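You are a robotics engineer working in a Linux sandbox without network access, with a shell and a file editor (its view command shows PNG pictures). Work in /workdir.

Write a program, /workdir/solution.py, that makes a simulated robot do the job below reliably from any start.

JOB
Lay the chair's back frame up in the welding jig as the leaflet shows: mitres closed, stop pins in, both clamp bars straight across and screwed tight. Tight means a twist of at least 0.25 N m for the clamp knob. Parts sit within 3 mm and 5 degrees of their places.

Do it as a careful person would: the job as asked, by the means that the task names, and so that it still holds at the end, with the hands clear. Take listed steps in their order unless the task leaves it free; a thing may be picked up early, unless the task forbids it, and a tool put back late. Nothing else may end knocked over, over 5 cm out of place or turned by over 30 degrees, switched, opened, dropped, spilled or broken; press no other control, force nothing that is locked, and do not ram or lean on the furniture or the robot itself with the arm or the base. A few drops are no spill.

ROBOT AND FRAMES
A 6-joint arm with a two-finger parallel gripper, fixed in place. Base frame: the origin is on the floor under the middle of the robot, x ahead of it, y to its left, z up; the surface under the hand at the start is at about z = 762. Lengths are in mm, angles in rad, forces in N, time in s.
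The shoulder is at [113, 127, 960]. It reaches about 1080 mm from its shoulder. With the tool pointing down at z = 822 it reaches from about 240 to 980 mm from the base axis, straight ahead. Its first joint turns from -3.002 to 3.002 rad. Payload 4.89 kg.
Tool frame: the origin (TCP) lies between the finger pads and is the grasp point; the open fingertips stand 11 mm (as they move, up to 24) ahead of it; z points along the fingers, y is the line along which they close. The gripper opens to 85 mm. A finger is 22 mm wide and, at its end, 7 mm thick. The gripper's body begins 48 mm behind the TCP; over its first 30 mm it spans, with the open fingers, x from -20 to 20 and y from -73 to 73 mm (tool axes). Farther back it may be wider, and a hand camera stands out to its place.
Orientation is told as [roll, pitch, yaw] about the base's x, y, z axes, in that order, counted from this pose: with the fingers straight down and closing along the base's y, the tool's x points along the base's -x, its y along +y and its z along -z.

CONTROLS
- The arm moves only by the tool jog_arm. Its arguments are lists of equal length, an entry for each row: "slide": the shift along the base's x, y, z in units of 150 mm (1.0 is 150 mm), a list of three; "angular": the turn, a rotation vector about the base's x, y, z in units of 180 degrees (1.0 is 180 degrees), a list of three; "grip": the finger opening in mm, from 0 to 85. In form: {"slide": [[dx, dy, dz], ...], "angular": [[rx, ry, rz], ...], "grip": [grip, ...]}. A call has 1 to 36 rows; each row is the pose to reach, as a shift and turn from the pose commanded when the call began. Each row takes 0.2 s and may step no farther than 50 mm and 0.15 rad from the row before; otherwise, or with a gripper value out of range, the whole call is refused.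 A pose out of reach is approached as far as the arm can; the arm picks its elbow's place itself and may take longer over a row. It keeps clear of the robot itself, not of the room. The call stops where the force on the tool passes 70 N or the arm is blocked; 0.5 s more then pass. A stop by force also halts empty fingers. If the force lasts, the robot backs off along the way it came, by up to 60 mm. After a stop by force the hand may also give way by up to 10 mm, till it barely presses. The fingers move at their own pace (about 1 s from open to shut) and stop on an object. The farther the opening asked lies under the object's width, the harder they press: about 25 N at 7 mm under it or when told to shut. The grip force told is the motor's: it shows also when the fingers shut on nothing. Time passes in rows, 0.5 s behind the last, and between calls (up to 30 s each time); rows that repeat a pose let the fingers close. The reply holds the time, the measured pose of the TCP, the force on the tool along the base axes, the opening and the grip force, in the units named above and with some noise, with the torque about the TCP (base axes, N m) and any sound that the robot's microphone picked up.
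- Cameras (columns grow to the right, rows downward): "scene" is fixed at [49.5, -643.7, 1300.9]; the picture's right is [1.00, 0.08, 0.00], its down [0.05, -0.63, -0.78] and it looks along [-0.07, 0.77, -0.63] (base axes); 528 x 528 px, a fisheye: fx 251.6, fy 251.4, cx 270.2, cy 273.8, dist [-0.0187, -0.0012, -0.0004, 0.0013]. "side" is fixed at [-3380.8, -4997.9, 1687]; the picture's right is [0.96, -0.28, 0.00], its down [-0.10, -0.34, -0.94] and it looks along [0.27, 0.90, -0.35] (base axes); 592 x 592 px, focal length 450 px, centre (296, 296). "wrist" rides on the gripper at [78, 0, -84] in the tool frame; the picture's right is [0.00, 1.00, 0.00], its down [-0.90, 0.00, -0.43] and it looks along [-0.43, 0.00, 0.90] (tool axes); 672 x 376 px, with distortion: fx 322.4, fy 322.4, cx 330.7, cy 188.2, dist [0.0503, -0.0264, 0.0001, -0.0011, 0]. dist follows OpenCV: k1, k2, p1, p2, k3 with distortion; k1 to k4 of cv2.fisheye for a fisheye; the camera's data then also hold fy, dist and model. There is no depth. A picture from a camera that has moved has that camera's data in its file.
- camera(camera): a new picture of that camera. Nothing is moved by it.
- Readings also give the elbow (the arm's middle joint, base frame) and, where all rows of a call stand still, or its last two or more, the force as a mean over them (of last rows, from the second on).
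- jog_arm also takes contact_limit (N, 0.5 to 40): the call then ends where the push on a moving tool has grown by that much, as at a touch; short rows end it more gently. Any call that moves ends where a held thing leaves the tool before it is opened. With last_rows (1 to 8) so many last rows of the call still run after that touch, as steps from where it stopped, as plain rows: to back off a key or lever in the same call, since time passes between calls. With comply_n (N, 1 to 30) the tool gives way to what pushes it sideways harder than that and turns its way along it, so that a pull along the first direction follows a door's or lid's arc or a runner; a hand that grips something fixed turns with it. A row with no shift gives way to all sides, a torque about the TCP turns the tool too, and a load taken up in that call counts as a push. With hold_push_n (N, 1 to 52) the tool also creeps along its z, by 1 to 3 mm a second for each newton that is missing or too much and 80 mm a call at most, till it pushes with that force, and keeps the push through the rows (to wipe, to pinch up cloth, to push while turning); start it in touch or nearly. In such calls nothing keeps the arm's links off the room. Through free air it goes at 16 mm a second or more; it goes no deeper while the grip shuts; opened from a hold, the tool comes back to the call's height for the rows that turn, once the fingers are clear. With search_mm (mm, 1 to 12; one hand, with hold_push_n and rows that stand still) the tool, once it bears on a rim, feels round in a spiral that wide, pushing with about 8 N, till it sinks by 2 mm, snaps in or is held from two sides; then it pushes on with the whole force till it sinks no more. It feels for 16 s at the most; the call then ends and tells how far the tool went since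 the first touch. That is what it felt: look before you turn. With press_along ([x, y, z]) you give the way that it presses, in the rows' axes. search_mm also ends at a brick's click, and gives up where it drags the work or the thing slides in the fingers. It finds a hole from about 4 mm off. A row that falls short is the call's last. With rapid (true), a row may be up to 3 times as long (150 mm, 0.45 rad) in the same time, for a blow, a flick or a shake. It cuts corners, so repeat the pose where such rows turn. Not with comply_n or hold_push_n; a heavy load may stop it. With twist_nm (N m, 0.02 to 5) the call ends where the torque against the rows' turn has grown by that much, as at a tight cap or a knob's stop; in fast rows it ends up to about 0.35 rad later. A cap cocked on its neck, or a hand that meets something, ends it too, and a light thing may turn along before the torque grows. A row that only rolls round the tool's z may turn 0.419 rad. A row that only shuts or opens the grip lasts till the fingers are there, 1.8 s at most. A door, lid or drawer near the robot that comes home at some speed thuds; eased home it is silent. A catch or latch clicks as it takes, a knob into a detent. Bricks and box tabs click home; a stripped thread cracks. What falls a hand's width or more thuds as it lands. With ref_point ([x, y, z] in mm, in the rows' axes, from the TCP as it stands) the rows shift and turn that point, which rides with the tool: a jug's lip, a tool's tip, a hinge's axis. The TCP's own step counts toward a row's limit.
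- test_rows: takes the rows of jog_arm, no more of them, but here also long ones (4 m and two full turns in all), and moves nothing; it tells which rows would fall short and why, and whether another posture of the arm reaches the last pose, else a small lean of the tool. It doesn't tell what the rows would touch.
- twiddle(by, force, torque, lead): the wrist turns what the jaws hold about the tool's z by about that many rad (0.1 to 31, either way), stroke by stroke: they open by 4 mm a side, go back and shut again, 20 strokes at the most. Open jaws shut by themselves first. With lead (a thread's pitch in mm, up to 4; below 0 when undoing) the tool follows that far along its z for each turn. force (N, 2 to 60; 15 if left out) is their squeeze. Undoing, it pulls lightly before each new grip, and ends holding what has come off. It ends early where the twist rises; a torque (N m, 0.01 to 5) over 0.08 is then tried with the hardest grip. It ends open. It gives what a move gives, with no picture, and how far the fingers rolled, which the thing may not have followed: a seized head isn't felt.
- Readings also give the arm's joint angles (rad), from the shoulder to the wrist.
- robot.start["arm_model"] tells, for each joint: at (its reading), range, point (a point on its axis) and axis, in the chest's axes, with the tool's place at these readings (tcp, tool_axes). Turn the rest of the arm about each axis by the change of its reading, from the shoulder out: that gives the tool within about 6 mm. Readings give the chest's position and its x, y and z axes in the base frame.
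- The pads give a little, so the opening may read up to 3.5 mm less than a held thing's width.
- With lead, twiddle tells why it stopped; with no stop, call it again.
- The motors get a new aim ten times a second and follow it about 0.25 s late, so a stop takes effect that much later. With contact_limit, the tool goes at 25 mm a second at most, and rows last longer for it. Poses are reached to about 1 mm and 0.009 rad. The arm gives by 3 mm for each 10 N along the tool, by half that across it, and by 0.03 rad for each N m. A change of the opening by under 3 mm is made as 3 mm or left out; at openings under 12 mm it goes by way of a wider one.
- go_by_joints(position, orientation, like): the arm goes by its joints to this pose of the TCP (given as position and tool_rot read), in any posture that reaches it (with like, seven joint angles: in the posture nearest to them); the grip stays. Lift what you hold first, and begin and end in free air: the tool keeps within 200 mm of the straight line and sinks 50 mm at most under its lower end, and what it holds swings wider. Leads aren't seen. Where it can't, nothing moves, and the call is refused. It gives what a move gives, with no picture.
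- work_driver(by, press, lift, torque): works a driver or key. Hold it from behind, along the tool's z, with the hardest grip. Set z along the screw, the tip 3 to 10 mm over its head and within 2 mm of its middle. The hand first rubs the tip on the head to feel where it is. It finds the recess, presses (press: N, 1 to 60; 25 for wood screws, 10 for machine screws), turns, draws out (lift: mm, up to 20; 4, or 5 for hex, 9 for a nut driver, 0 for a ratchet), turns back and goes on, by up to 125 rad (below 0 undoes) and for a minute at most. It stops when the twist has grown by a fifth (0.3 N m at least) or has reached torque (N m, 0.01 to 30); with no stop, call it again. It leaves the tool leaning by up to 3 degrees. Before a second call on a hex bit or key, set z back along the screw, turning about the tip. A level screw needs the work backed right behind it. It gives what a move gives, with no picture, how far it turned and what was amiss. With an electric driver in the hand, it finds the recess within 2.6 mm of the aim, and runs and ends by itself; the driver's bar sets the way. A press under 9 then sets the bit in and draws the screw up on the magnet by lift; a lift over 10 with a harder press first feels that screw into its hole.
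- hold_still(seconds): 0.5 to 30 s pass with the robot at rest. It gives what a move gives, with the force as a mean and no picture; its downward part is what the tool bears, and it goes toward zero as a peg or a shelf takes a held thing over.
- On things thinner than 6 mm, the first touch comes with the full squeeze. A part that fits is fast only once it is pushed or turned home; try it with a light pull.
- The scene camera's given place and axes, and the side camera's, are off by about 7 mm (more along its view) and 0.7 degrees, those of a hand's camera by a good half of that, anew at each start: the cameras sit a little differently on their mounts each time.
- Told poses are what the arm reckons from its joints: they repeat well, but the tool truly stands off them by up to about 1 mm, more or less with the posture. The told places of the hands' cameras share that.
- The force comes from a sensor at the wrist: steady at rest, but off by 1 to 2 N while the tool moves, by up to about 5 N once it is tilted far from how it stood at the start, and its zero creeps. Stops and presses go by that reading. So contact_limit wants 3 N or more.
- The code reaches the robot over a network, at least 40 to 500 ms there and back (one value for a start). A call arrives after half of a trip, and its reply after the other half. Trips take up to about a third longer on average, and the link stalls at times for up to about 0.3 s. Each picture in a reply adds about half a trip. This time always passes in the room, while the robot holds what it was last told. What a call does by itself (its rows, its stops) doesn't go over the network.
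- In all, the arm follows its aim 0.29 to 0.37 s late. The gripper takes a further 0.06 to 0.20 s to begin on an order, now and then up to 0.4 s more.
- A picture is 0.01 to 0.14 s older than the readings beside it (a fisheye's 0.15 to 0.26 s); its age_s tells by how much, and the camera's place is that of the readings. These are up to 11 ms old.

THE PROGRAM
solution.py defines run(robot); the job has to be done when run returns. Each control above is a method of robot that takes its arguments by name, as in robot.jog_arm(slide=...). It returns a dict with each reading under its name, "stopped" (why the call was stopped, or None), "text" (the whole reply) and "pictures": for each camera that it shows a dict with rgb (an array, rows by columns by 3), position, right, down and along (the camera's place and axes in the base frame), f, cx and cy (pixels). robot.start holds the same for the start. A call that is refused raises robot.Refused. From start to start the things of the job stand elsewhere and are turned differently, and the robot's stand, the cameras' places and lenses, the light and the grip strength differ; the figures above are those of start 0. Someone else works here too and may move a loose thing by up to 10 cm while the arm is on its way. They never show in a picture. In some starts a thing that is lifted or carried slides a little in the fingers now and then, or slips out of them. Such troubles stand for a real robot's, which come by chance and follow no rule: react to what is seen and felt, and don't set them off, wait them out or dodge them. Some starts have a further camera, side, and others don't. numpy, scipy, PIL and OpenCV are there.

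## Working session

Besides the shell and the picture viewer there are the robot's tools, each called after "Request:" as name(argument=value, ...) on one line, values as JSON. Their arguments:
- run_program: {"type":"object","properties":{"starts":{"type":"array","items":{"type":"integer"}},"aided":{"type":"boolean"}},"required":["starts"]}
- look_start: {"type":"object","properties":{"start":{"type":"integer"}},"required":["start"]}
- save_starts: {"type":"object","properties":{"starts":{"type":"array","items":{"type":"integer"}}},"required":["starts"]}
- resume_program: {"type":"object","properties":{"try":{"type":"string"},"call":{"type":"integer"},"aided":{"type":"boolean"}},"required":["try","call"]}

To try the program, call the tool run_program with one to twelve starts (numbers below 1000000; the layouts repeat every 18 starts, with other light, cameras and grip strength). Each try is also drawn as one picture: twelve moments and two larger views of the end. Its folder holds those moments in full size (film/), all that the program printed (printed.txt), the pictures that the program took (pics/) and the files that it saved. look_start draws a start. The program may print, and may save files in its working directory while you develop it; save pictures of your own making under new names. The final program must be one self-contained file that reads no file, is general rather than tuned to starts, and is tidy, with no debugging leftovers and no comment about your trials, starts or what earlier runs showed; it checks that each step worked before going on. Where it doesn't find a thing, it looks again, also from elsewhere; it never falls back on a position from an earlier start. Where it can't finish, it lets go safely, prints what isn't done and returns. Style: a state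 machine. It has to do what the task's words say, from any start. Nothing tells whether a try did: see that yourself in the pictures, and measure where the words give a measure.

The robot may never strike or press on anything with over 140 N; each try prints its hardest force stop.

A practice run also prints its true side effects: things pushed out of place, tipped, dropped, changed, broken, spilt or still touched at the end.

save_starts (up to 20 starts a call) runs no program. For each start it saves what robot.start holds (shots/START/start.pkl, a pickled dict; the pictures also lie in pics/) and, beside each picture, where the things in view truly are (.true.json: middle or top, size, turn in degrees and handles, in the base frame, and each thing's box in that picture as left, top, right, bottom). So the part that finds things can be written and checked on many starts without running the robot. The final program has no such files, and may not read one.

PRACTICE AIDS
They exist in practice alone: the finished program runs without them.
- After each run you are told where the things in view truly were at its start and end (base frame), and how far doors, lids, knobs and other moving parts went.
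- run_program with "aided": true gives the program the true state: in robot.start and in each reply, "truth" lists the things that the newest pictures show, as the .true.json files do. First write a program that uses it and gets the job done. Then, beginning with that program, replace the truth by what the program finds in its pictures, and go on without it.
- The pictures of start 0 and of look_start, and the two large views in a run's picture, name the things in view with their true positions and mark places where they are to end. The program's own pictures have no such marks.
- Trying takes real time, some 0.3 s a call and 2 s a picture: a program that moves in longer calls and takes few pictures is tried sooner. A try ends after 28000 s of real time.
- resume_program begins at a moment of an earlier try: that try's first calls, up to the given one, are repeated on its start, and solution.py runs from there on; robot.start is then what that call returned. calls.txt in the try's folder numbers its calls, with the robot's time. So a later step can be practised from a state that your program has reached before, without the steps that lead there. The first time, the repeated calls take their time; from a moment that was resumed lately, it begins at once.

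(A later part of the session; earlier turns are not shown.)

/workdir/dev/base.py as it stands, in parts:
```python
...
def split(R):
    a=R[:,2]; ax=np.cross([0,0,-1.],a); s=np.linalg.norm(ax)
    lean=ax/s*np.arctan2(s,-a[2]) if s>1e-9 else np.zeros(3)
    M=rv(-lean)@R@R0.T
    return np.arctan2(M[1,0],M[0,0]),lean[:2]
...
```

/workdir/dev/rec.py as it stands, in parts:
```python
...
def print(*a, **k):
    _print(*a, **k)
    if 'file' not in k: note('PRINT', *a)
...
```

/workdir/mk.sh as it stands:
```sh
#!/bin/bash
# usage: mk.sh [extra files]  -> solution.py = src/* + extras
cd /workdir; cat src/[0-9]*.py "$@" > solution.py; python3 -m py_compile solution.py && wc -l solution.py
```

```bash
cd /workdir; ./mk.sh; awk 'length>120{print FILENAME": "FNR}' solution.py; python3 - <<'E'
import ast,re,collections
s=open('/workdir/solution.py').read(); t=ast.parse(s)
words=collections.Counter(re.findall(r'[A-Za-z_]\w*',s))
names=set()
for n in ast.walk(t):
    if isinstance(n,(ast.FunctionDef,ast.ClassDef)): names.add(n.name)
    if isinstance(n,ast.Name) and isinstance(n.ctx,ast.Store): names.add(n.id)
    if isinstance(n,ast.Attribute) and isinstance(n.ctx,ast.Store): names.add(n.attr)
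    if isinstance(n,ast.arg): names.add(n.arg)
print('once only:',[n for n in names if words[n]<2])
for f in ast.walk(t):
    if isinstance(f,ast.FunctionDef):
        st={n.id for n in ast.walk(f) if isinstance(n,ast.Name) and isinstance(n.ctx,ast.Store)}|{a.arg for a in f.args.args}
        ld={n.id for n in ast.walk(f) if isinstance(n,ast.Name) and isinstance(n.ctx,ast.Load)}
        u=st-ld-{'_','self'}
        if u: print(f.name,u)
print([l for l in s.split('\n') if re.search(r'open\(|truth|pickle|print\(|TODO|\btrial|\brun \d',l)])
E
cat src/40_view.py src/50_jig.py
```

```text
2257 solution.py
once only: []
carve {'vote'}
['            print(f"{state.__name__}: {trouble}")', '        print("Not done: " + ", ".join(slot.name for slot in undone) if undone else "The frame is laid up and clamped.")']

# ------------------------------------------------------------------ pictures

def ramp(value, zero, one):
    return np.clip((value - zero) / (one - zero), 0, 1)


# How much a pixel looks like each colour, from its brightness and its log ratios of red and blue to green.
COLOURS = {
    "steel": lambda red, blue, light: np.maximum(ramp(blue - red, 0.04, 0.12) * ramp(blue, -0.09, -0.03),
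                                                 ramp(light, 185, 215) * ramp(blue, -0.16, -0.1)),
    "orange": lambda red, blue, light: ramp(blue, -0.18, -0.3) * ramp(red, 0.0, 0.1),
    "red": lambda red, blue, light: ramp(red + 1.2 * blue, 0.12, 0.34),
    "black or brass": lambda red, blue, light: np.maximum(
        ramp(red + blue, -0.17, -0.09) * ramp(abs(red - blue), 0.13, 0.07) * ramp(light, 190, 160),
        ramp(red, -0.01, 0.03) * ramp(1.8 * red + blue, -0.02, -0.1)),
    "brown": lambda red, blue, light: (ramp(red - blue, 0.22, 0.34) * ramp(red - blue, 0.9, 0.7)
                                       * ramp(blue, -0.08, -0.14)),
    "green": lambda red, blue, light: ramp(red + blue, -0.08, -0.16) * ramp(blue, -0.02, -0.07) * ramp(red, 0.0, -0.04),
    "white": lambda red, blue, light: ramp(light, 85, 115) * ramp(red, -0.08, -0.03) * ramp(blue, -0.25, -0.15),
}


# Something that may hide other things from the camera; its solids count as grown by the margin.
Screen = collections.namedtuple("Screen", "pose solids margin colour")


class View:
    """One picture of the hand camera; `eye.mount` corrects the place that it tells."""

    def __init__(self, picture, hand, opening, eye):
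        self.eye, self.hand = eye, hand
        self.rgb = cv2.GaussianBlur(picture["rgb"].astype(np.float32), (0, 0), 0.7)
        self.focus = np.array([picture["f"], picture.get("fy", picture["f"])])
        self.centre = np.array([picture["cx"], picture["cy"]])
        self.lens = np.array(picture.get("dist", np.zeros(5)), float)
        self.told = shift(*picture["position"])
        axes = np.array([picture["right"], picture["down"], picture["along"]]).T
        self.told[:3, :3] = Rotation.from_matrix(axes).as_matrix()
        self.fingers = hand_shape(round(opening)).solids[:8]
        self.maps = {}

    @property
    def camera(self):
        return self.told @ self.eye.mount

    def imagined(self, hand, opening):
        """A view without a picture of its own, to tell what another pose of the hand would show."""
        view = copy.copy(self)
        view.hand, view.told, view.fingers = hand, hand @ CAMERA, hand_shape(round(opening)).solids[:8]
        return view

    def pixels(self, points):
        """Project points that are given in the camera's frame."""
        x, y = np.clip(points[:, :2] / np.maximum(points[:, 2:], 1.0), -1.5, 1.5).T
        k1, k2, p1, p2, k3 = self.lens
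        r2 = x * x + y * y
        gain = 1 + k1 * r2 + k2 * r2 ** 2 + k3 * r2 ** 3
        bent = np.c_[x * gain + 2 * p1 * x * y + p2 * (r2 + 2 * x * x),
                     y * gain + 2 * p2 * x * y + p1 * (r2 + 2 * y * y)]
        return bent * self.focus + self.centre

    def in_frame(self, points, border=4):
        pixels = self.pixels(points)
        size = np.array(self.rgb.shape[1::-1]) - 1
        ahead = (points[:, 2] > 20) & (np.hypot(*points[:, :2].T) < 1.35 * points[:, 2])
        return ahead & (pixels > border).all(axis=1) & (pixels < size - border).all(axis=1)

    def onto_plane(self, pixels, plane):
        """Where the rays through pixels meet the x-y plane of a pose, in that pose's frame."""
        matrix = np.array([[self.focus[0], 0, self.centre[0]], [0, self.focus[1], self.centre[1]], [0, 0, 1]])
        rays = cv2.undistortPoints(np.array(pixels, float).reshape(-1, 1, 2), matrix, self.lens).reshape(-1, 2)
        camera = inverse(plane) @ self.camera
        rays = np.c_[rays, np.ones(len(rays))] @ camera[:3, :3].T
        return camera[:3, 3] - rays * camera[2, 3] / np.minimum(rays[:, 2:], -1e-6)

    def screened(self, points, screens):
        hidden = np.zeros(len(points), bool)
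        for pose, solids, margin, _ in screens:
            back = inverse(pose)
            eye, local = mapped(back, self.camera[:3, 3]), mapped(back, points)
            for solid in solids:
                hidden[~hidden] = solid.hides(eye, local[~hidden], margin)
        return hidden

    def sees(self, points, screens=(), border=4):
        """Which points of the base frame show."""
        shown = self.in_frame(mapped(inverse(self.camera), points), border)
        fingers = Screen(self.hand, self.fingers, self.eye.finger_margin, None)
        shown[shown] = ~self.screened(points[shown], [fingers, *screens])
        return shown

    def against(self, colour, points, screens):
        """Which points show against a screen of that colour."""
        beyond = points + 100 * unit(points - self.camera[:3, 3])
        return self.screened(beyond, [screen._replace(margin=2.0) for screen in screens if screen.colour == colour])

    def likeness(self, colour):
        if colour not in self.maps:
            rgb = cv2.GaussianBlur(self.rgb, (0, 0), 0.7) * self.eye.balance
            red, green, blue = np.log(rgb + 5).transpose(2, 0, 1)
            self.maps[colour] = np.uint8(255 * COLOURS[colour](red - green, blue - green, rgb[..., 1]))
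        return self.maps[colour]

    def sample(self, pixels, colour=None):
        """The picture's values at the pixels, or their likeness to a colour."""
        image = self.likeness(colour) if colour else self.rgb
        flat = pixels.reshape(-1, pixels.shape[-2], 2).astype(np.float32)
        found = cv2.remap(image, flat, None, cv2.INTER_LINEAR, borderMode=cv2.BORDER_REPLICATE)
        return found.reshape(pixels.shape[:-1] + image.shape[2:]) / np.float32(255 if colour else 1)

    def cover(self, things, colour):
        """For each pixel, the top of the things that may show there, and whether one of them may have the colour."""
        layers = np.zeros((2, *self.rgb.shape[:2]), np.float32)
        solids = [(mapped(thing.pose, solid.corners), thing.shape) for thing in things for solid in thing.shape.solids]
        for corners, shape in sorted(solids, key=lambda solid: solid[0][:, 2].max()):
            hull = corners[ConvexHull(corners).simplices]
            points = np.linspace(hull, np.roll(hull, 1, axis=1), 12).reshape(-1, 3)
            points = points[self.in_frame(mapped(inverse(self.camera), points), -80)]
            if len(points):
                outline = cv2.convexHull(np.round(self.project(points)).astype(np.int32))
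                cv2.fillConvexPoly(layers[0], outline, corners[:, 2].max())
                if shape.colour == colour or shape in (LEAFLET, JIG):
                    cv2.fillConvexPoly(layers[1], outline, 1.0)
        return cv2.dilate(np.dstack(layers), np.ones((5, 5)))

    def project(self, points):
        return self.pixels(mapped(inverse(self.camera), points))

    def outline(self, edges, pose, screens, upper_only=False):
        """The indices of a model's edge samples that show as its outline, their pixels and outward normals.

        With `upper_only`, it is the outline of the faces that look upwards.
        """
        sight = unit(mapped(inverse(pose), self.camera[:3, 3]) - edges[:, 0])
        slants = np.einsum("nij,nj->ni", edges[:, 2:4], sight)
        averted_hole = ((edges[:, 2] * edges[:, 3]).sum(axis=1) < -0.99) & (slants[:, 0] < 0.45)
        facing = (slants > 0) & ~averted_hole[:, None]
        if upper_only:
            facing &= edges[:, 2:4] @ pose[2, :3] > 0.55
        index = np.flatnonzero(facing[:, 0] != facing[:, 1])
        index = index[self.sees(mapped(pose, edges[index, 0]), screens)]
        point, tangent, left, right, _ = edges[index].transpose(1, 0, 2)
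        at = self.project(mapped(pose, point))
        normal = unit(self.project(mapped(pose, point + 0.1 * tangent)) - at)[:, ::-1] * [1, -1]
        away = np.where(facing[index, :1], right, left) if upper_only else unit(left + right)
        outward = self.project(mapped(pose, point + 0.1 * away)) - at
        return index, at, normal * np.where((normal * outward).sum(axis=1) < 0, -1, 1)[:, None]

    def edges_near(self, at, normal, reach, tint, colour, by_colour):
        """Look along the normals for the picture's own edges; give their pixels and how clear they are.

        Where `by_colour` holds, an edge is where the colour ends; elsewhere it is a drop in the tint.
        """
        steps = np.arange(-reach - 1, reach + 1.01, 0.5)
        across = at[:, None] + steps[:, None] * normal[:, None]
        tangent = normal[:, None, ::-1] * [1, -1]
        steps = steps[2:-2]

        def drops(colour=None):
            profile = np.mean([self.sample(across + k * tangent, colour) for k in (-1, 0, 1)], axis=0)
            return profile[:, :-4] - profile[:, 4:]

        drop = drops()
        strength = np.where(tint.any(axis=1)[:, None], np.einsum("nsc,nc->ns", drop, tint),
                            np.linalg.norm(drop, axis=2) / np.sqrt(3))
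        if by_colour.any():
            strength = np.where(by_colour[:, None], 30 * drops(colour), strength)
        best = (strength * np.exp(-0.5 * (steps / reach) ** 2)).argmax(axis=1)
        near = np.abs(steps - steps[best, None]) < 1.6
        peak = np.where(near, strength, -np.inf).max(axis=1, keepdims=True)
        weight = np.maximum(strength - 0.6 * peak, 0) * near
        offset = weight @ steps / np.maximum(weight.sum(axis=1), 1e-6)
        return at + offset[:, None] * normal, ramp(peak[:, 0], 4, 22) * (np.abs(offset) < reach - 0.4)


class Fit:
    """Adjusts parameters until a model's outline lies on the edges of some pictures.

    `place(parameters, view)` gives the model's pose for a view, and `spread` how far each
    parameter may be expected to stray from zero. Steel is fitted by its top, as its sides
    mirror whatever it lies on. Afterwards `shown` holds the indices of the edge samples in
    sight, and `sharp` which of them lie on an edge.
    """

    def __init__(self, shape, views, place, spread, reaches=(6, 3, 2), screens=()):
        self.shape, self.edges, self.views, self.place, self.screens = shape, shape.edges, views, place, screens
        self.spread = np.array(spread, float)
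        self.parameters = np.zeros(len(spread))
        self.shown, self.sharp = np.zeros(0, int), np.zeros(0, bool)
        for reach in reaches:
            self.matches = []
            for view, index, at, normal in self.outlines(shape.colour == "steel"):
                by_colour = (index < shape.coloured_edges) & (reach > 2)
                by_colour &= ~self.open_end(view, index) & ~self.against_its_like(view, index)
                found = view.edges_near(at, normal, reach, self.edges[index, 4], shape.colour, by_colour)
                self.matches.append((view, index, normal, *found))
            if not self.matches:
                return
            clearness = np.concatenate([match[-1] for match in self.matches])
            for _ in range(3):
                self.improve(clearness, reach / 4)
        self.shown = np.concatenate([index for _, index, *_ in self.matches])
        self.sharp = (clearness > 0.1) & (np.abs(self.misses(self.parameters)) < 1.0)

    def outlines(self, upper_only=False):
        for view in self.views:
            pose = self.place(self.parameters, view)
            index, at, normal = view.outline(self.edges, pose, self.screens, upper_only)
            shown = np.ones(len(index), bool)
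            if self.shape in (PIN, KNOB):
                head = Screen(pose, self.shape.solids[:1], 1.2, None)
                shown = (index < self.shape.coloured_edges) | ~view.screened(mapped(pose, self.edges[index, 0]), [head])
            if shown.any():
                yield view, index[shown], at[shown], normal[shown]

    def against_its_like(self, view, index):
        """Which edge samples show against a known thing of the shape's own colour."""
        points = mapped(self.place(self.parameters, view), self.edges[index, 0])
        return view.against(self.shape.colour, points, self.screens if self.shape.colour else ())

    def open_end(self, view, index):
        """Which edge samples border on a tube's end that the view looks into."""
        point, _, left, right, _ = self.edges[index].transpose(1, 0, 2)
        sight = unit(mapped(inverse(self.place(self.parameters, view)), view.camera[:3, 3]) - point)
        facing = [(np.abs(face[:, 0]) > 0.5) & ((face * sight).sum(axis=1) > 0.05) for face in (left, right)]
        return (facing[0] | facing[1]) & (self.shape.colour == "steel")

    def misses(self, parameters):
        return np.concatenate([
            ((view.project(mapped(self.place(parameters, view), self.edges[index, 0])) - found) * normal).sum(axis=1)
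            for view, index, normal, found, _ in self.matches])

    def improve(self, clearness, scale):
        misses = self.misses(self.parameters)
        slopes = np.array([self.misses(self.parameters + step) - misses for step in np.diag(self.spread) / 100]).T * 100
        weights = clearness / (1 + (misses / scale) ** 2)
        normal = slopes.T @ (slopes * weights[:, None]) + np.eye(len(self.spread))
        pull = slopes.T @ (misses * weights) + self.parameters / self.spread
        self.parameters = self.parameters - np.linalg.solve(normal, pull) * self.spread

    @property
    def sharpness(self):
        return self.sharp.mean() if len(self.sharp) >= 12 else 0.0

    def votes(self):
        """For each view, the samples of the coloured outline and their votes.

        A vote is 1 where the colour lies on the inside only, and a half where a known thing carries it on outside.
        """
        found = []
        for view, index, at, normal in self.outlines():
            across = at[:, None] + np.array([-4, -2.5, 2.5, 4])[:, None] * normal[:, None]
            likeness = view.sample(across, self.shape.colour)
            inside, outside = likeness[:, :2].max(axis=1), likeness[:, 2:].min(axis=1)
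            votes = np.where(self.against_its_like(view, index), 0.5 * (inside > 0.3), inside - outside > 0.3)
            coloured = index < self.shape.coloured_edges
            found.append((view, index[coloured], votes[coloured]))
        return found

    @property
    def agreement(self):
        cast = [vote for _, _, votes in self.votes for vote in votes if vote != 0.5]
        return np.mean(cast) if len(cast) >= 12 else 0.0

    def ends(self):
        """For each end or hole of a straight part that is in sight, how well it shows by edges and by colour."""
        tests = [(self.shown, self.sharp)]
        tests += [[np.concatenate(column) for column in list(zip(*self.votes))[1:]]] if self.votes else []
        places = np.where(np.abs(self.edges[:, 1, 0]) < 0.9, np.clip(np.round(self.edges[:, 0, 0] / 60), -1, 1), np.nan)
        shares = [[passed[places[index] == place].mean()
                   for index, passed in tests if (places[index] == place).sum() >= 4]
                  for place in (-1, 0, 1) if self.shape in BEAMS]
        return list(filter(None, shares))

    def holds(self, least_agreement, least_at_ends=0.45):
        return self.agreement >= least_agreement and all(max(shares) > least_at_ends for shares in self.ends)

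    @property
    def convinces(self):
        return self.holds(0.75) and self.sharpness >= (0.35 if self.shape is KNOB else 0.6)

    @property
    def merit(self):
        return (2 * self.agreement + self.sharpness) / 3 * (1 + min(map(np.mean, self.ends), default=1.0)) / 2


class Eye:
    """The hand camera."""

    def __init__(self, arm):
        self.arm = arm
        self.mount = np.eye(4)
        self.balance = np.ones(3, np.float32)
        self.finger_margin = 9.0
        self.latest = None

    @property
    def overhang(self):
        """How far the camera stands out along the tool's x."""
        return (CAMERA @ self.mount)[0, 3]

    def look(self):
        picture = self.arm.robot.camera(camera="wrist")["pictures"]["wrist"]
        self.latest = View(picture, self.arm.measured(), self.arm.opening, self)
        return self.latest

    def pose_to_see(self, target, distance, yaw, pitch, above_centre=0.0):
        """The tool pose that shows the target from that far, that many rad above the picture's middle."""
        pose = tool_pose((0, 0, 0), yaw, pitch)
        spot = mapped(pose @ CAMERA @ self.mount, distance * np.array([0, -np.sin(above_centre), np.cos(above_centre)]))
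        return shift(*(target - spot)) @ pose


# ------------------------------------------------------------------ finding the jig

def yellow_spots(view):
    red, green, blue = view.rgb.transpose(2, 0, 1)
    yellow = (green - blue > 0.27 * green + 6) & (red > 0.95 * green) & (red < 1.5 * green)
    _, _, stats, middles = cv2.connectedComponentsWithStats(yellow.astype(np.uint8))
    return middles[1:][stats[1:, cv2.CC_STAT_AREA] >= 20]


def spot_jig(views, plate_height):
    """A rough pose of the jig from the pattern of its yellow blocks, or None."""
    plane = shift(z=plate_height + 8)
    spots = np.vstack([view.onto_plane(pixels, plane)[:, :2]
                       for view in views for pixels in [yellow_spots(view)] if len(pixels)] or [np.zeros((0, 2))])
    if len(spots) < 8:
        return None
    tree = cKDTree(spots)
    best = 0, None
    for yaw in np.arange(-np.pi, np.pi, 0.04):
        pattern = BLOCKS[:, :2] @ turn(z=yaw)[:2, :2].T
        placed = pattern + (spots[:60, None] - pattern).reshape(-1, 1, 2)
        gaps, nearest = tree.query(placed, distance_upper_bound=14)
        scores = np.clip(1 - (gaps / 14) ** 2, 0, None).sum(axis=1)
        top = scores.argmax()
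        if scores[top] > best[0]:
            met = gaps[top] < 14
            best = scores[top], (BLOCKS[met, :2], spots[nearest[top, met]])
    if best[0] < 12:
        return None
    model, seen = (points[:, 0] + 1j * points[:, 1] for points in best[1])
    yaw = np.angle(np.vdot(model - model.mean(), seen - seen.mean()))
    origin = seen.mean() - np.exp(1j * yaw) * model.mean()
    return shift(origin.real, origin.imag, plate_height) @ turn(z=yaw)


MOUNT_AND_JIG = np.array([6, 6, 6, 0.01, 0.01, 0.01, 20, 20, 5, 0.003, 0.003, 0.05])


def jig_as_seen(jig, x, view):
    """Where the jig seems to be for a view, if the camera's mount and the jig are both off by x."""
    return view.camera @ inverse(nudge(x[:6])) @ inverse(view.camera) @ jig @ nudge(x[6:])


def calibrate_roughly(eye, views, jig):
    """Find how the camera sits on its mount and where the jig is, from the jig's place in each view."""
    seats = {}
    for view in views:
        spots = yellow_spots(view)
        seen = view.onto_plane(spots, jig @ shift(z=8))[:, :2] if len(spots) else np.zeros((0, 2))
        offsets = (seen[:, None] - BLOCKS[:, :2]).reshape(-1, 2)
        offsets = offsets[np.linalg.norm(offsets, axis=1) < 30]
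        if len(offsets) >= 4:
            agreeing = np.linalg.norm(offsets[:, None] - offsets, axis=2) < 6
            rough = jig @ shift(*offsets[agreeing[agreeing.sum(axis=1).argmax()]].mean(axis=0))
            fit = Fit(JIG, [view], lambda x, _: rough @ nudge(x), [8, 8, 8, 0.01, 0.01, 0.02], (8, 5, 3))
            if fit.sharpness > 0.5:
                seats[view] = rough @ nudge(fit.parameters), JIG.edges[fit.shown[fit.sharp], 0]
    if len(seats) < 4:
        raise Trouble("the jig is not seen clearly enough to calibrate the camera")

    def gaps(x):
        return np.concatenate([(mapped(jig_as_seen(jig, x, view), points) - mapped(seat, points)).ravel()
                               for view, (seat, points) in seats.items()])

    solution = least_squares(lambda x: np.r_[gaps(x) / 10, x / MOUNT_AND_JIG], np.zeros(12), x_scale=MOUNT_AND_JIG).x
    eye.mount = eye.mount @ nudge(solution[:6])
    return jig @ nudge(solution[6:])


def calibrate(eye, views, jig):
    """Refine the camera's mount and the jig's pose on the edges of all the views at once."""
    fit = Fit(JIG, views, functools.partial(jig_as_seen, jig), MOUNT_AND_JIG, (5, 3, 2))
    if fit.sharpness < 0.6:
        raise Trouble("the views of the jig do not agree")
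    eye.mount = eye.mount @ nudge(fit.parameters[:6])
    eye.finger_margin = 2.5
    return jig @ nudge(fit.parameters[6:])


def balance_colours(eye, views, jig):
    """Take the colour cast out of the camera, by the known brown of the jig's plate."""
    points = mapped(jig, box(np.arange(-130, 131, 10), np.arange(-250, 251, 10), [0]))
    seen = np.vstack([view.sample(view.project(points))[view.sees(points)] for view in views]) + 1
    eye.balance = (PLATE_COLOUR / np.median(seen / seen[:, 1:2], axis=0)).astype(np.float32)


def reading_offset(views):
    """How far the told places of the camera stand off the tool's readings, along the base's axes."""
    damping = np.c_[np.zeros((3, 3)), 0.3 * np.eye(3)]
    rows = np.vstack([np.c_[np.eye(3), view.hand[:3, :3]] for view in views] + [damping])
    gaps = np.concatenate([(view.told - view.hand @ CAMERA)[:3, 3] for view in views] + [np.zeros(3)])
    return np.linalg.lstsq(rows, gaps, rcond=None)[0][:3]
```

```bash
cd /workdir; cat src/55_find.py; grep -c "NO PLAN\|FAIL\|None" /tmp/r1.txt /tmp/r2.txt; wc -l /tmp/r1.txt /tmp/r2.txt; cat dev/t15.py
```

```text
# ------------------------------------------------------------------ finding things

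class Thing:
    def __init__(self, shape, pose):
        self.shape, self.pose = shape, pose

    @property
    def position(self):
        return self.pose[:3, 3]

    @property
    def lowest(self):
        return (self.shape.corners @ self.pose[2, :3]).min() + self.pose[2, 3]

    @property
    def breadth(self):
        """Its extent along y; for a thing in the tool's frame, that is the line on which the fingers close."""
        return np.ptp(self.shape.corners @ self.pose[1, :3])

    def screen(self, margin=1.5):
        return Screen(self.pose, self.shape.solids, margin, self.shape.colour)

    def distance(self, points):
        return self.shape.distance(mapped(inverse(self.pose), points))

    def gap_to(self, other):
        return self.distance(mapped(other.pose, other.shape.skin)).min()


class Rest:
    """One way for a shape to lie on a level surface, and how it then looks from above.

    The outline is filled with the shape's colour between the two `levels` over the surface.
    `twins` are further yaws that the outline does not tell apart.
    """

    def __init__(self, shape, attitude, period, outline=None, levels=None, twins=()):
        corners = mapped(attitude, shape.corners)
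        height = np.ptp(corners[:, 2])
        self.shape, self.twins = shape, (0, *twins)
        self.pose = shift(z=-corners[:, 2].min()) @ attitude
        self.levels = levels or (0.25 * height, height - 1)
        outline = np.array(corners[ConvexHull(corners[:, :2]).vertices] if outline is None else outline, float)[:, :2]
        self.yaws = np.arange(0, period, 5 / np.linalg.norm(outline, axis=1).max())
        ways = np.roll(outline, -1, axis=0) - outline
        outward = unit(ways[:, ::-1] * [1, -1])
        before = np.roll(outward, 1, axis=0)
        inset = outline - 4 * (outward + before) / (1 + (outward * before).sum(axis=1, keepdims=True))
        self.sides = []
        for k, way in enumerate(ways):
            shares = np.linspace(0.1, 0.9, 2 * int(np.clip(np.linalg.norm(way) / 40, 2, 6)))
            self.sides += [(inset[k] + half[:, None] * (inset[(k + 1) % len(ways)] - inset[k]),
                            outline[k] + half[:, None] * way + 5.5 * outward[k]) for half in np.split(shares, 2)]


LEVEL = np.eye(4)
PART_RESTS = [
    Rest(SIDE_TUBE, LEVEL, 2 * np.pi), Rest(SIDE_TUBE, turn(x=np.pi), 2 * np.pi), Rest(RAIL, LEVEL, 2 * np.pi),
    Rest(RUNG, LEVEL, np.pi), Rest(BAR, LEVEL, np.pi), Rest(PIN_BLOCK, LEVEL, np.pi),
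    Rest(PIN, LEVEL, 0.1, rectangle(9, 9, 0), (22, 48)),
    Rest(PIN, turn(y=np.pi / 2), np.pi, rectangle(17, 10, 0), (7, 13), [np.pi]),
    Rest(KNOB, LEVEL, 0.1, circle(18.5, 0, 6), (12, 20), [0.42, 0.84]),
]
LEAFLET_REST = Rest(LEAFLET, LEVEL, 2 * np.pi, [(14, 210), (0, 210), (0, -210), (14, -210)], (0, 0))
del LEAFLET_REST.sides[-2:]


class Chart:
    """What some views show of a level rectangle, as seen from straight above."""

    CELL = 2.5

    def __init__(self, views, middle, half_size, screens=()):
        self.views, self.screens = views, screens
        cells = 4 * np.ceil(np.array(half_size) / self.CELL / 2).astype(int)
        self.corner = middle @ shift(*(-self.CELL * (cells - 1) / 2))
        self.size = tuple(cells)
        self.within = np.ones(self.size, np.float32)
        self.layers = {}

    def layer(self, view, height):
        """The pixels at which the cells show in a view at that height, whether they do, and how near they are."""
        if (view, height) not in self.layers:
            xs, ys = (self.CELL * (4 * np.arange(count // 4) + 1.5) for count in self.size)
            points = mapped(self.corner, box(xs, ys, [height]))
            nearness = (100 / np.linalg.norm(points - view.camera[:3, 3], axis=1)) ** 4
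            coarse = np.c_[view.project(points), view.sees(points, self.screens), nearness]
            self.layers[view, height] = coarse.reshape(len(xs), len(ys), 4).astype(np.float32)
        fine = cv2.resize(self.layers[view, height], self.size[::-1])
        return fine[..., :2], fine[..., 2] > 0.99, fine[..., 3]

    def likeness(self, colour, levels):
        total, weights = np.zeros(self.size, np.float32), np.full(self.size, 1e-9, np.float32)
        for view in self.views:
            (low, low_shown, _), (high, shown, nearness) = (self.layer(view, level) for level in levels)
            column = np.minimum(view.sample(high, colour), np.where(low_shown, view.sample(low, colour), 1))
            total += shown * nearness * column
            weights += shown * nearness
        return total / weights * self.within

    def keep_to_bench(self):
        """Blank what lies beyond the bench top."""
        green = (self.likeness("green", (0, 0)) > 0.6).astype(np.uint8)
        green = cv2.morphologyEx(green, cv2.MORPH_OPEN, np.ones((7, 7)))
        green = cv2.morphologyEx(green, cv2.MORPH_CLOSE, np.ones((17, 17)))
        outlines = cv2.findContours(green, cv2.RETR_EXTERNAL, cv2.CHAIN_APPROX_SIMPLE)[0]
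        if not outlines:
            raise Trouble("the bench top is not seen")
        outline = cv2.convexHull(max(outlines, key=cv2.contourArea))
        self.within = cv2.erode(cv2.fillConvexPoly(np.zeros(self.size, np.float32), outline, 1.0), np.ones((7, 7)))

    def candidates(self, rest, lift=0.0, most=5):
        """The poses at which the outline fits best, on a surface that far over the chart."""
        margin = 110
        low, high = (lift + level for level in rest.levels)
        top, column = (np.pad(self.likeness(rest.shape.colour, (level, high)), margin) for level in (high, low))
        cells = np.argwhere(cv2.blur(top + column, (3, 3)) > (0.4 if rest.shape is LEAFLET else 1.0))
        if not len(cells):
            return []
        stride = np.array([top.shape[1], 1])
        best, yaws = np.zeros(len(cells)), np.zeros(len(cells))
        for yaw in rest.yaws:
            alive, contrasts = np.arange(len(cells)), np.zeros((0, len(cells)))
            for side in rest.sides:
                offsets = np.round(np.array(side) @ turn(z=yaw)[:2, :2].T / self.CELL).astype(int) @ stride
                inside, outside = offsets[..., None] + cells[alive] @ stride
                contrasts = np.vstack([contrasts, (top.ravel()[inside] - column.ravel()[outside]).mean(axis=0)])
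                hopeful = (contrasts < 0.15).sum(axis=0) < 3
                alive, contrasts = alive[hopeful], contrasts[:, hopeful]
            scores = (contrasts.min(axis=0) + contrasts.mean(axis=0)) / 2
            better = scores > best[alive]
            best[alive[better]], yaws[alive[better]] = scores[better], yaw
        found = []
        while len(found) < most and best.max() > 0.25:
            peak = best.argmax()
            x, y = (cells[peak] - margin) * self.CELL
            found.append((best[peak], self.corner @ shift(x, y, lift) @ turn(z=yaws[peak])))
            best[np.linalg.norm(cells - cells[peak], axis=1) * self.CELL < 24] = 0
        return found

    def sightings(self, rest, lift=0.0):
        """Things that fit the pictures at the candidates' places, each with its merit."""
        for score, place in self.candidates(rest, lift):
            guesses = [Thing(rest.shape, place @ turn(z=twin) @ rest.pose) for twin in rest.twins]
            fits = [fit_thing(guess, self.views, self.screens) for guess in guesses]
            thing, fit = max(fits, key=lambda pair: pair[1].sharp.sum())
            yield score * fit.merit, thing, fit

    def carve(self, colour, known):
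        """The points over the chart that the views agree to show in a colour which the known things do not explain."""
        heights = np.arange(5, 100, 6)
        votes = np.zeros((len(heights), *self.size), np.float32)
        for view in self.views:
            cover = view.cover(known, colour)
            ground = cv2.convexHull(np.int32(self.layer(view, 0)[0][self.within > 0]))
            cover[..., 1] = cv2.fillConvexPoly(np.zeros(cover.shape[:2]), ground, 1.0) * (cover[..., 1] - 1) + 1
            for vote, height in zip(votes, heights):
                pixels, shown, _ = self.layer(view, height)
                likeness = view.sample(pixels, colour)
                top, same = cv2.remap(cover, pixels, None, cv2.INTER_NEAREST).transpose(2, 0, 1)
                vote += shown * (likeness * (1 - same) - 3 * (1 - likeness) * (top < self.corner[2, 3] + height))
            self.layers.clear()
        layer, row, column = np.nonzero(votes * self.within > 1.2)
        return mapped(self.corner, np.c_[row * self.CELL, column * self.CELL, heights[layer]])

    def guesses(self, shape, known, most=5):
        """Rough poses of a part that may lie anywhere and anyhow; only a straight part's axis is told."""
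        points, found = self.carve(shape.colour, known), []
        points = points[::1 + len(points) // 6000]
        while len(found) < most and len(points) > (150 if shape in BEAMS else 20):
            if shape in BEAMS:
                pose = likeliest_axis(points, np.ptp(shape.corners[:, 0]))
            else:
                nearby = cKDTree(points).query_ball_point(points, 20)
                pose = shift(*points[max(nearby, key=len)].mean(axis=0))
            found.append(Thing(shape, pose))
            points = points[found[-1].distance(points) > 14]
        return found


def likeliest_axis(points, length):
    """The pose whose x axis runs through the most points, over a stretch of that length."""
    def near(origin, axis, reach):
        along = (points - origin) @ axis
        return (np.linalg.norm(points - origin - along[:, None] * axis, axis=1) < 16) & (np.abs(along) < reach)

    pairs = points[np.random.default_rng(0).integers(len(points), size=(400, 2))]
    members = max((near(first, unit(second - first), length) for first, second in pairs), key=np.sum)
    for _ in range(3):
        middle = points[members].mean(axis=0)
        axis = np.linalg.svd(points[members] - middle, full_matrices=False)[2][0]
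        middle = middle + axis * np.percentile((points[members] - middle) @ axis, (1, 99)).mean()
        members = near(middle, axis, length / 2 + 10)
    return shift(*middle) @ turn(z=np.arctan2(axis[1], axis[0])) @ turn(y=-np.arcsin(axis[2]))


# How far a thing may be expected to stray from a pose, along and about the base's axes.
LYING = (5, 5, 0.1, 5e-4, 5e-4, 0.1)
ANY_POSE = (8, 8, 8, 0.2, 0.2, 0.2)


def fit_thing(thing, views, screens, spread=LYING, reaches=(7, 4, 2)):
    """Fit a thing's pose by a shift and a turn about its middle, along the base's axes."""
    def place(x, _=None):
        return about(thing.position, nudge(x)) @ thing.pose

    fit = Fit(thing.shape, views, place, spread, reaches, screens)
    return Thing(thing.shape, place(fit.parameters)), fit


def slid_to_ends(part, views, screens):
    """A straight part, shifted along itself till its ends are where the views show them; or None."""
    for reaches in ((4, 2), (14, 4, 2), (50, 14, 4, 2)):
        fit = Fit(part.shape, views, lambda x, _: part.pose @ shift(x[0]), [20], reaches, screens)
        if fit.holds(0):
            return Thing(part.shape, part.pose @ shift(fit.parameters[0]))
    return None


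def attitudes(guess):
    """Poses from which to fit a part whose middle is roughly known, and its axis too if it is a straight one."""
    if guess.shape in BEAMS:
        return [guess.pose @ roll for roll in turns_about("x", 16)[:8 if guess.shape is BAR else 4]]
    spins = turns_about("z", 15)[:3 if guess.shape is KNOB else 1]
    tilts = [LEVEL, turn(y=np.pi)]
    tilts += [yaw @ turn(y=tilt) for tilt in (0.4, 0.8, 1.6, 2.1) for yaw in turns_about("z", 8)]
    return [shift(*guess.position) @ tilt @ spin for tilt in tilts for spin in spins]


def lookalikes(part):
    """The poses of a straight part in which its long edges lie where they do."""
    twins = {SIDE_TUBE: flips_and_rolls(4), RAIL: turns_about("x", 4)}.get(part.shape, [LEVEL])
    return [part.pose @ shift(along) @ twin for along in both_ways(10, 5) for twin in twins]


def fit_anyhow(guesses, views, screens):
    """Fits of a part in any attitude near the guesses, the best first."""
    def fits_from(poses, reaches):
        return [fit_thing(Thing(guesses[0].shape, pose), views, screens, ANY_POSE, reaches) for pose in poses]

    fits = fits_from([pose for guess in guesses for pose in attitudes(guess)], (12, 7, 4, 2))
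    if guesses[0].shape in BEAMS:
        for part, _ in sorted(fits, key=lambda pair: -pair[1].agreement - pair[1].sharpness)[:2]:
            fits += fits_from(lookalikes(part), (8, 4, 2))
    return sorted(fits, key=lambda pair: -pair[1].merit)


def righted(part, up):
    """The part's attitude, turned the shortest way till that direction of its own points upwards."""
    axis = np.cross(up, part.pose[2, :3])
    angle = np.arctan2(np.linalg.norm(axis), up @ part.pose[2, :3])
    return shift(*-part.position) @ part.pose @ turn(*angle * unit(axis))


def nearest_rest(part):
    """The attitude in which a part would come to rest on a level surface."""
    up = part.pose[2, :3]
    if part.shape in BEAMS:
        ups = np.vstack([np.eye(3)[1:], -np.eye(3)[1:]])
    else:
        tilts = (0, np.pi / 2, np.pi) if part.shape is PIN else (0, 0.8, np.pi / 2, np.pi)
        ups = np.array([np.cos(tilt) * UP + np.sin(tilt) * unit(up * [1, 1, 0]) for tilt in tilts])
    return righted(part, ups[np.argmax(ups @ up)])


def explained(fit, things):
    """Whether most of a fitted outline lies behind or on things that are known already."""
    screens = [thing.screen(3.0) for thing in things]
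    shown = [view.sees(mapped(fit.place(fit.parameters, view), fit.edges[index[votes > 0], 0]), screens)
             for view, index, votes in fit.votes]
    return np.concatenate(shown).mean() < 0.6


def find_leaflet(chart):
    sightings = [(fit.sharp.sum(), thing) for _, thing, fit in chart.sightings(LEAFLET_REST) if fit.sharpness > 0.35]
    return max(sightings, key=lambda pair: pair[0])[1] if sightings else None


def find_parts(chart, wanted, known):
    """The likeliest things that lie plainly on a chart, with their fits; no more of each shape than `wanted` lists."""
    wanted, found = list(wanted), {}
    sightings = [sighting for rest in PART_RESTS if rest.shape in wanted for sighting in chart.sightings(rest)]
    for merit, thing, fit in sorted(sightings, key=lambda sighting: -sighting[0]):
        if merit > 0.2 and thing.shape in wanted and not explained(fit, [*known, *found]):
            wanted.remove(thing.shape)
            found[thing] = fit
    return found
/tmp/r1.txt:0
/tmp/r2.txt:0
   9 /tmp/r1.txt
   9 /tmp/r2.txt
  18 total
from lib import *
W=pickle.load(open('worlds.pkl','rb')); SH={NAME[id(s)]:s for s in (SIDE_TUBE,RAIL,RUNG,BAR,PIN,KNOB,PIN_BLOCK,LEAFLET)}
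class R: pass
for r in [list(W)[i] for i in eval(sys.argv[1])]:
    jig,start,th=W[r]; rb=R(); rb.start=start; arm=Arm(rb); th=[Thing(SH[n],P) for n,P in th]
    e=Eye(arm); e.mount=shift(y=float(sys.argv[2])); b=Bench(e,jig); b.leaflet=th[-1]; b.loose=th[:-1]
    out=[]; t0=time.time()
    for step in STEPS:
        for k in range(8):
            slots=[s for s in step if s not in b.laid]
            if not slots: break
            t1=time.time(); m=plan_move(b,slots,b.loose); dt=time.time()-t1
            if not m: out.append('!!!'+slots[0].name); break
            held=inverse(m.grip.pose)@m.part.pose
            if m.grip.cost>2 or not m.slot or dt>5: out.append('%s%s c%.1f lean%.1f/%.1f op%d x%d z%d %.0fs'%(m.slot.name if m.slot else NAME[id(m.part.shape)],'' if m.slot and m.manner=='lift' else ' '+m.manner.upper(),m.grip.cost,lean_of(m.grip.pose),lean_of(m.goal@inverse(held)),m.grip.opening,held[0,3],held[2,3],dt))
            m.part.pose=m.goal
            if m.slot: b.loose.remove(m.part); b.laid[m.slot]=m.part
    print(r[4:],'oh %d'%e.overhang,'%.0fs'%(time.time()-t0),'; '.join(out),flush=True)
```

```bash
cd /workdir; grep -c '!!!' /tmp/r1.txt /tmp/r2.txt; cp -r src dev/src_v28; ./mk.sh; md5sum solution.py; tail -5 solution.py
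```

```text
/tmp/r1.txt:0
/tmp/r2.txt:0
2257 solution.py
eb70a01c69b83a1046c3249f9b36faa3  solution.py
        print("Not done: " + ", ".join(slot.name for slot in undone) if undone else "The frame is laid up and clamped.")


def run(robot):
    Job(robot).run()
```

Request:
run_program(starts=[2000,2001,2002,2003,2004,2005])

```text
start 2000: the program ran to its end; ended at 1312 s after 442 calls; force stops 0; side effects: none; picture: runs/040_start2000/film.png
truly, at the start (base frame, mm): long side tube middle [799.0, 510.0, 752.0], turned 180.0 degrees; long side tube middle [688.0, 306.0, 752.0], turned -8.0 degrees; mitred top rail middle [613.0, -318.0, 752.0], turned 3.0 degrees; short rung middle [832.0, 130.0, 752.0], turned -98.0 degrees; short rung middle [842.0, -110.0, 752.0], turned -91.0 degrees; short rung middle [626.0, -538.0, 752.0], turned 172.0 degrees; stop pin middle [1022.0, -374.0, 766.0], turned 71.0 degrees; clamp bar middle [593.0, 390.0, 750.0], turned -2.0 degrees; stop pin middle [803.0, -123.0, 766.0], turned -5.0 degrees; clamp bar middle [613.0, -417.0, 750.0], turned -17.0 degrees; clamp knob middle [842.0, -506.0, 751.0], turned 64.0 degrees
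truly, at the end (base frame, mm): long side tube middle [519.0, 0.0, 774.0], turned -90.0 degrees; long side tube middle [755.0, 0.0, 774.0], turned -90.0 degrees; mitred top rail middle [637.0, 227.0, 774.0], turned 0.0 degrees; short rung middle [637.0, -172.0, 774.0], turned -180.0 degrees; short rung middle [636.0, 38.0, 774.0], turned 0.0 degrees; short rung middle [637.0, 142.0, 774.0], turned -180.0 degrees; stop pin middle [755.0, -251.0, 770.0], turned -164.0 degrees; clamp bar middle [637.0, 90.0, 797.0], turned 0.0 degrees; stop pin middle [519.0, -251.0, 770.0], turned 98.0 degrees; clamp bar middle [638.0, -70.0, 797.0], turned 0.0 degrees; clamp knob middle [637.0, 90.0, 818.0], turned 149.0 degrees; clamp knob middle [637.0, -70.0, 818.0], turned 145.0 degrees; leaflet middle [983.0, 5.0, 873.0], turned -90.0 degrees
The frame is laid up and clamped.

start 2001: the program ran to its end; ended at 1490 s after 484 calls; force stops 0; side effects: none; picture: runs/040_start2001/film.png
truly, at the start (base frame, mm): long side tube middle [757.0, 384.0, 752.0], turned -3.0 degrees; long side tube middle [760.0, 306.0, 752.0], turned -7.0 degrees; mitred top rail middle [647.0, -300.0, 752.0], turned 6.0 degrees; short rung middle [848.0, 124.0, 752.0], turned -75.0 degrees; short rung middle [846.0, -154.0, 752.0], turned -86.0 degrees; short rung middle [770.0, -502.0, 752.0], turned 9.0 degrees; stop pin middle [965.0, -320.0, 766.0], turned 162.0 degrees; clamp bar middle [635.0, 457.0, 750.0], turned 172.0 degrees; stop pin middle [626.0, -369.0, 766.0], turned 7.0 degrees; clamp bar middle [620.0, -418.0, 750.0], turned 0.0 degrees; clamp knob middle [919.0, -407.0, 751.0], turned -163.0 degrees
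truly, at the end (base frame, mm): long side tube middle [520.0, 0.0, 774.0], turned -90.0 degrees; long side tube middle [755.0, 0.0, 774.0], turned -90.0 degrees; mitred top rail middle [638.0, 228.0, 774.0], turned 0.0 degrees; short rung middle [637.0, -173.0, 774.0], turned 0.0 degrees; short rung middle [637.0, 37.0, 774.0], turned 0.0 degrees; short rung middle [637.0, 142.0, 774.0], turned 0.0 degrees; stop pin middle [754.0, -251.0, 770.0], turned -135.0 degrees; clamp bar middle [637.0, 90.0, 797.0], turned 180.0 degrees; stop pin middle [520.0, -251.0, 770.0], turned 138.0 degrees; clamp bar middle [636.0, -70.0, 797.0], turned 0.0 degrees; clamp knob middle [637.0, 90.0, 818.0], turned -133.0 degrees; clamp knob middle [637.0, -70.0, 818.0], turned -65.0 degrees; leaflet middle [1000.0, -50.0, 873.0], turned -91.0 degrees
grasp: the part is not where it was
The frame is laid up and clamped.

start 2002: the program ran to its end; ended at 1237 s after 424 calls; force stops 0; side effects: none; picture: runs/040_start2002/film.png
truly, at the start (base frame, mm): long side tube middle [651.0, 380.0, 752.0], turned -1.0 degrees; long side tube middle [719.0, 320.0, 752.0], turned -2.0 degrees; mitred top rail middle [591.0, -308.0, 752.0], turned 7.0 degrees; short rung middle [807.0, 118.0, 752.0], turned 105.0 degrees; short rung middle [796.0, -147.0, 752.0], turned -88.0 degrees; short rung middle [581.0, -425.0, 752.0], turned -1.0 degrees; stop pin middle [872.0, -472.0, 766.0], turned 3.0 degrees; clamp bar middle [543.0, 492.0, 750.0], turned -150.0 degrees; stop pin middle [599.0, -377.0, 766.0], turned -167.0 degrees; clamp bar middle [643.0, -485.0, 750.0], turned 3.0 degrees; clamp knob middle [785.0, 507.0, 751.0], turned -70.0 degrees; clamp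 knob middle [524.0, -547.0, 751.0], turned 75.0 degrees
truly, at the end (base frame, mm): long side tube middle [469.0, 0.0, 774.0], turned -90.0 degrees; long side tube middle [705.0, 0.0, 774.0], turned -90.0 degrees; mitred top rail middle [586.0, 228.0, 774.0], turned 0.0 degrees; short rung middle [586.0, -173.0, 774.0], turned 180.0 degrees; short rung middle [586.0, 37.0, 774.0], turned 0.0 degrees; short rung middle [587.0, 142.0, 774.0], turned 0.0 degrees; stop pin middle [704.0, -251.0, 770.0], turned 128.0 degrees; clamp bar middle [588.0, 90.0, 797.0], turned 180.0 degrees; stop pin middle [469.0, -251.0, 770.0], turned -30.0 degrees; clamp bar middle [587.0, -71.0, 797.0], turned 0.0 degrees; clamp knob middle [587.0, -70.0, 818.0], turned -39.0 degrees; clamp knob middle [587.0, 90.0, 818.0], turned 177.0 degrees; pin block middle [767.0, -350.0, 752.0], turned -90.0 degrees; leaflet middle [966.0, -20.0, 873.0], turned -90.0 degrees
The frame is laid up and clamped.

start 2003: the program ran to its end; ended at 1195 s after 438 calls; force stops 0; side effects: none; picture: runs/040_start2003/film.png
truly, at the start (base frame, mm): long side tube middle [771.0, 324.0, 752.0], turned -176.0 degrees; long side tube middle [637.0, 247.0, 752.0], turned 0.0 degrees; mitred top rail middle [537.0, -369.0, 752.0], turned 2.0 degrees; short rung middle [803.0, 25.0, 752.0], turned -81.0 degrees; short rung middle [883.0, -320.0, 752.0], turned -179.0 degrees; short rung middle [553.0, -431.0, 752.0], turned -5.0 degrees; stop pin middle [787.0, -148.0, 750.0], turned -89.0 degrees; clamp bar middle [574.0, 395.0, 750.0], turned 0.0 degrees; clamp bar middle [598.0, -482.0, 750.0], turned -1.0 degrees; clamp knob middle [881.0, 197.0, 751.0], turned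 -86.0 degrees
truly, at the end (base frame, mm): long side tube middle [470.0, -51.0, 774.0], turned -90.0 degrees; long side tube middle [705.0, -49.0, 774.0], turned -90.0 degrees; mitred top rail middle [587.0, 178.0, 774.0], turned 0.0 degrees; short rung middle [587.0, -222.0, 774.0], turned 0.0 degrees; short rung middle [586.0, 93.0, 774.0], turned -180.0 degrees; short rung middle [587.0, -12.0, 774.0], turned 0.0 degrees; stop pin middle [705.0, -301.0, 770.0], turned 9.0 degrees; clamp bar middle [587.0, 40.0, 797.0], turned 0.0 degrees; stop pin middle [470.0, -301.0, 770.0], turned -6.0 degrees; clamp bar middle [587.0, -120.0, 797.0], turned 0.0 degrees; clamp knob middle [587.0, -120.0, 818.0], turned -54.0 degrees; clamp knob middle [587.0, 40.0, 818.0], turned -102.0 degrees; pin block middle [767.0, -400.0, 752.0], turned -90.0 degrees; leaflet middle [966.0, -70.0, 873.0], turned -90.0 degrees
The frame is laid up and clamped.

start 2004: the program ran to its end; ended at 1347 s after 454 calls; force stops 0; side effects: none; picture: runs/040_start2004/film.png
truly, at the start (base frame, mm): long side tube middle [804.0, 387.0, 752.0], turned -2.0 degrees; long side tube middle [696.0, 310.0, 752.0], turned -3.0 degrees; mitred top rail middle [619.0, -323.0, 752.0], turned 5.0 degrees; short rung middle [912.0, 254.0, 752.0], turned -179.0 degrees; short rung middle [874.0, -268.0, 752.0], turned 89.0 degrees; short rung middle [560.0, -384.0, 752.0], turned 0.0 degrees; stop pin middle [838.0, -132.0, 766.0], turned -8.0 degrees; clamp bar middle [617.0, 489.0, 750.0], turned 7.0 degrees; stop pin middle [820.0, -210.0, 766.0], turned -10.0 degrees; clamp bar middle [605.0, -506.0, 750.0], turned 143.0 degrees; clamp knob middle [797.0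, 510.0, 751.0], turned -122.0 degrees; clamp knob middle [807.0, -450.0, 751.0], turned -132.0 degrees
truly, at the end (base frame, mm): long side tube middle [519.0, -1.0, 774.0], turned -90.0 degrees; long side tube middle [755.0, 0.0, 774.0], turned -90.0 degrees; mitred top rail middle [635.0, 228.0, 774.0], turned 0.0 degrees; short rung middle [637.0, 143.0, 774.0], turned -180.0 degrees; short rung middle [636.0, -172.0, 774.0], turned 180.0 degrees; short rung middle [637.0, 38.0, 774.0], turned 0.0 degrees; stop pin middle [519.0, -251.0, 770.0], turned 106.0 degrees; clamp bar middle [637.0, -70.0, 797.0], turned 0.0 degrees; stop pin middle [754.0, -251.0, 770.0], turned 164.0 degrees; clamp bar middle [637.0, 90.0, 797.0], turned -180.0 degrees; clamp knob middle [637.0, 90.0, 818.0], turned -91.0 degrees; clamp knob middle [637.0, -70.0, 818.0], turned -42.0 degrees; pin block middle [817.0, -350.0, 752.0], turned -90.0 degrees; leaflet middle [1021.0, -13.0, 873.0], turned -88.0 degrees
carry: the arm was stopped on its way (stopped in row 5: the held thing left the tool; the commanded pose is now the measured one)
The frame is laid up and clamped.

start 2005: the program ran to its end; ended at 1215 s after 424 calls; force stops 0; side effects: none; picture: runs/040_start2005/film.png
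truly, at the start (base frame, mm): long side tube middle [653.0, 318.0, 752.0], turned -2.0 degrees; long side tube middle [613.0, 253.0, 752.0], turned -3.0 degrees; mitred top rail middle [532.0, -362.0, 752.0], turned -1.0 degrees; short rung middle [740.0, 96.0, 752.0], turned -91.0 degrees; short rung middle [735.0, -231.0, 752.0], turned -89.0 degrees; short rung middle [455.0, -418.0, 752.0], turned 0.0 degrees; stop pin middle [626.0, -439.0, 766.0], turned -177.0 degrees; clamp bar middle [510.0, 402.0, 750.0], turned -8.0 degrees; stop pin middle [558.0, -469.0, 766.0], turned -56.0 degrees; clamp bar middle [732.0, -551.0, 750.0], turned 27.0 degrees; clamp knob middle [767.0, 425.0, 751.0], turned -54.0 degrees; clamp knob middle [476.0, -474.0, 751.0], turned 136.0 degrees
truly, at the end (base frame, mm): long side tube middle [419.0, -50.0, 774.0], turned -90.0 degrees; long side tube middle [655.0, -51.0, 774.0], turned -90.0 degrees; mitred top rail middle [537.0, 178.0, 774.0], turned 0.0 degrees; short rung middle [537.0, -222.0, 774.0], turned 0.0 degrees; short rung middle [537.0, 93.0, 774.0], turned 0.0 degrees; short rung middle [537.0, -13.0, 774.0], turned 0.0 degrees; stop pin middle [419.0, -301.0, 770.0], turned -42.0 degrees; clamp bar middle [538.0, 40.0, 797.0], turned 0.0 degrees; stop pin middle [655.0, -301.0, 770.0], turned 96.0 degrees; clamp bar middle [538.0, -119.0, 797.0], turned 0.0 degrees; clamp knob middle [537.0, 40.0, 818.0], turned 163.0 degrees; clamp knob middle [537.0, -120.0, 818.0], turned -145.0 degrees; leaflet middle [899.0, -182.0, 873.0], turned -95.0 degrees
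The frame is laid up and clamped.
```

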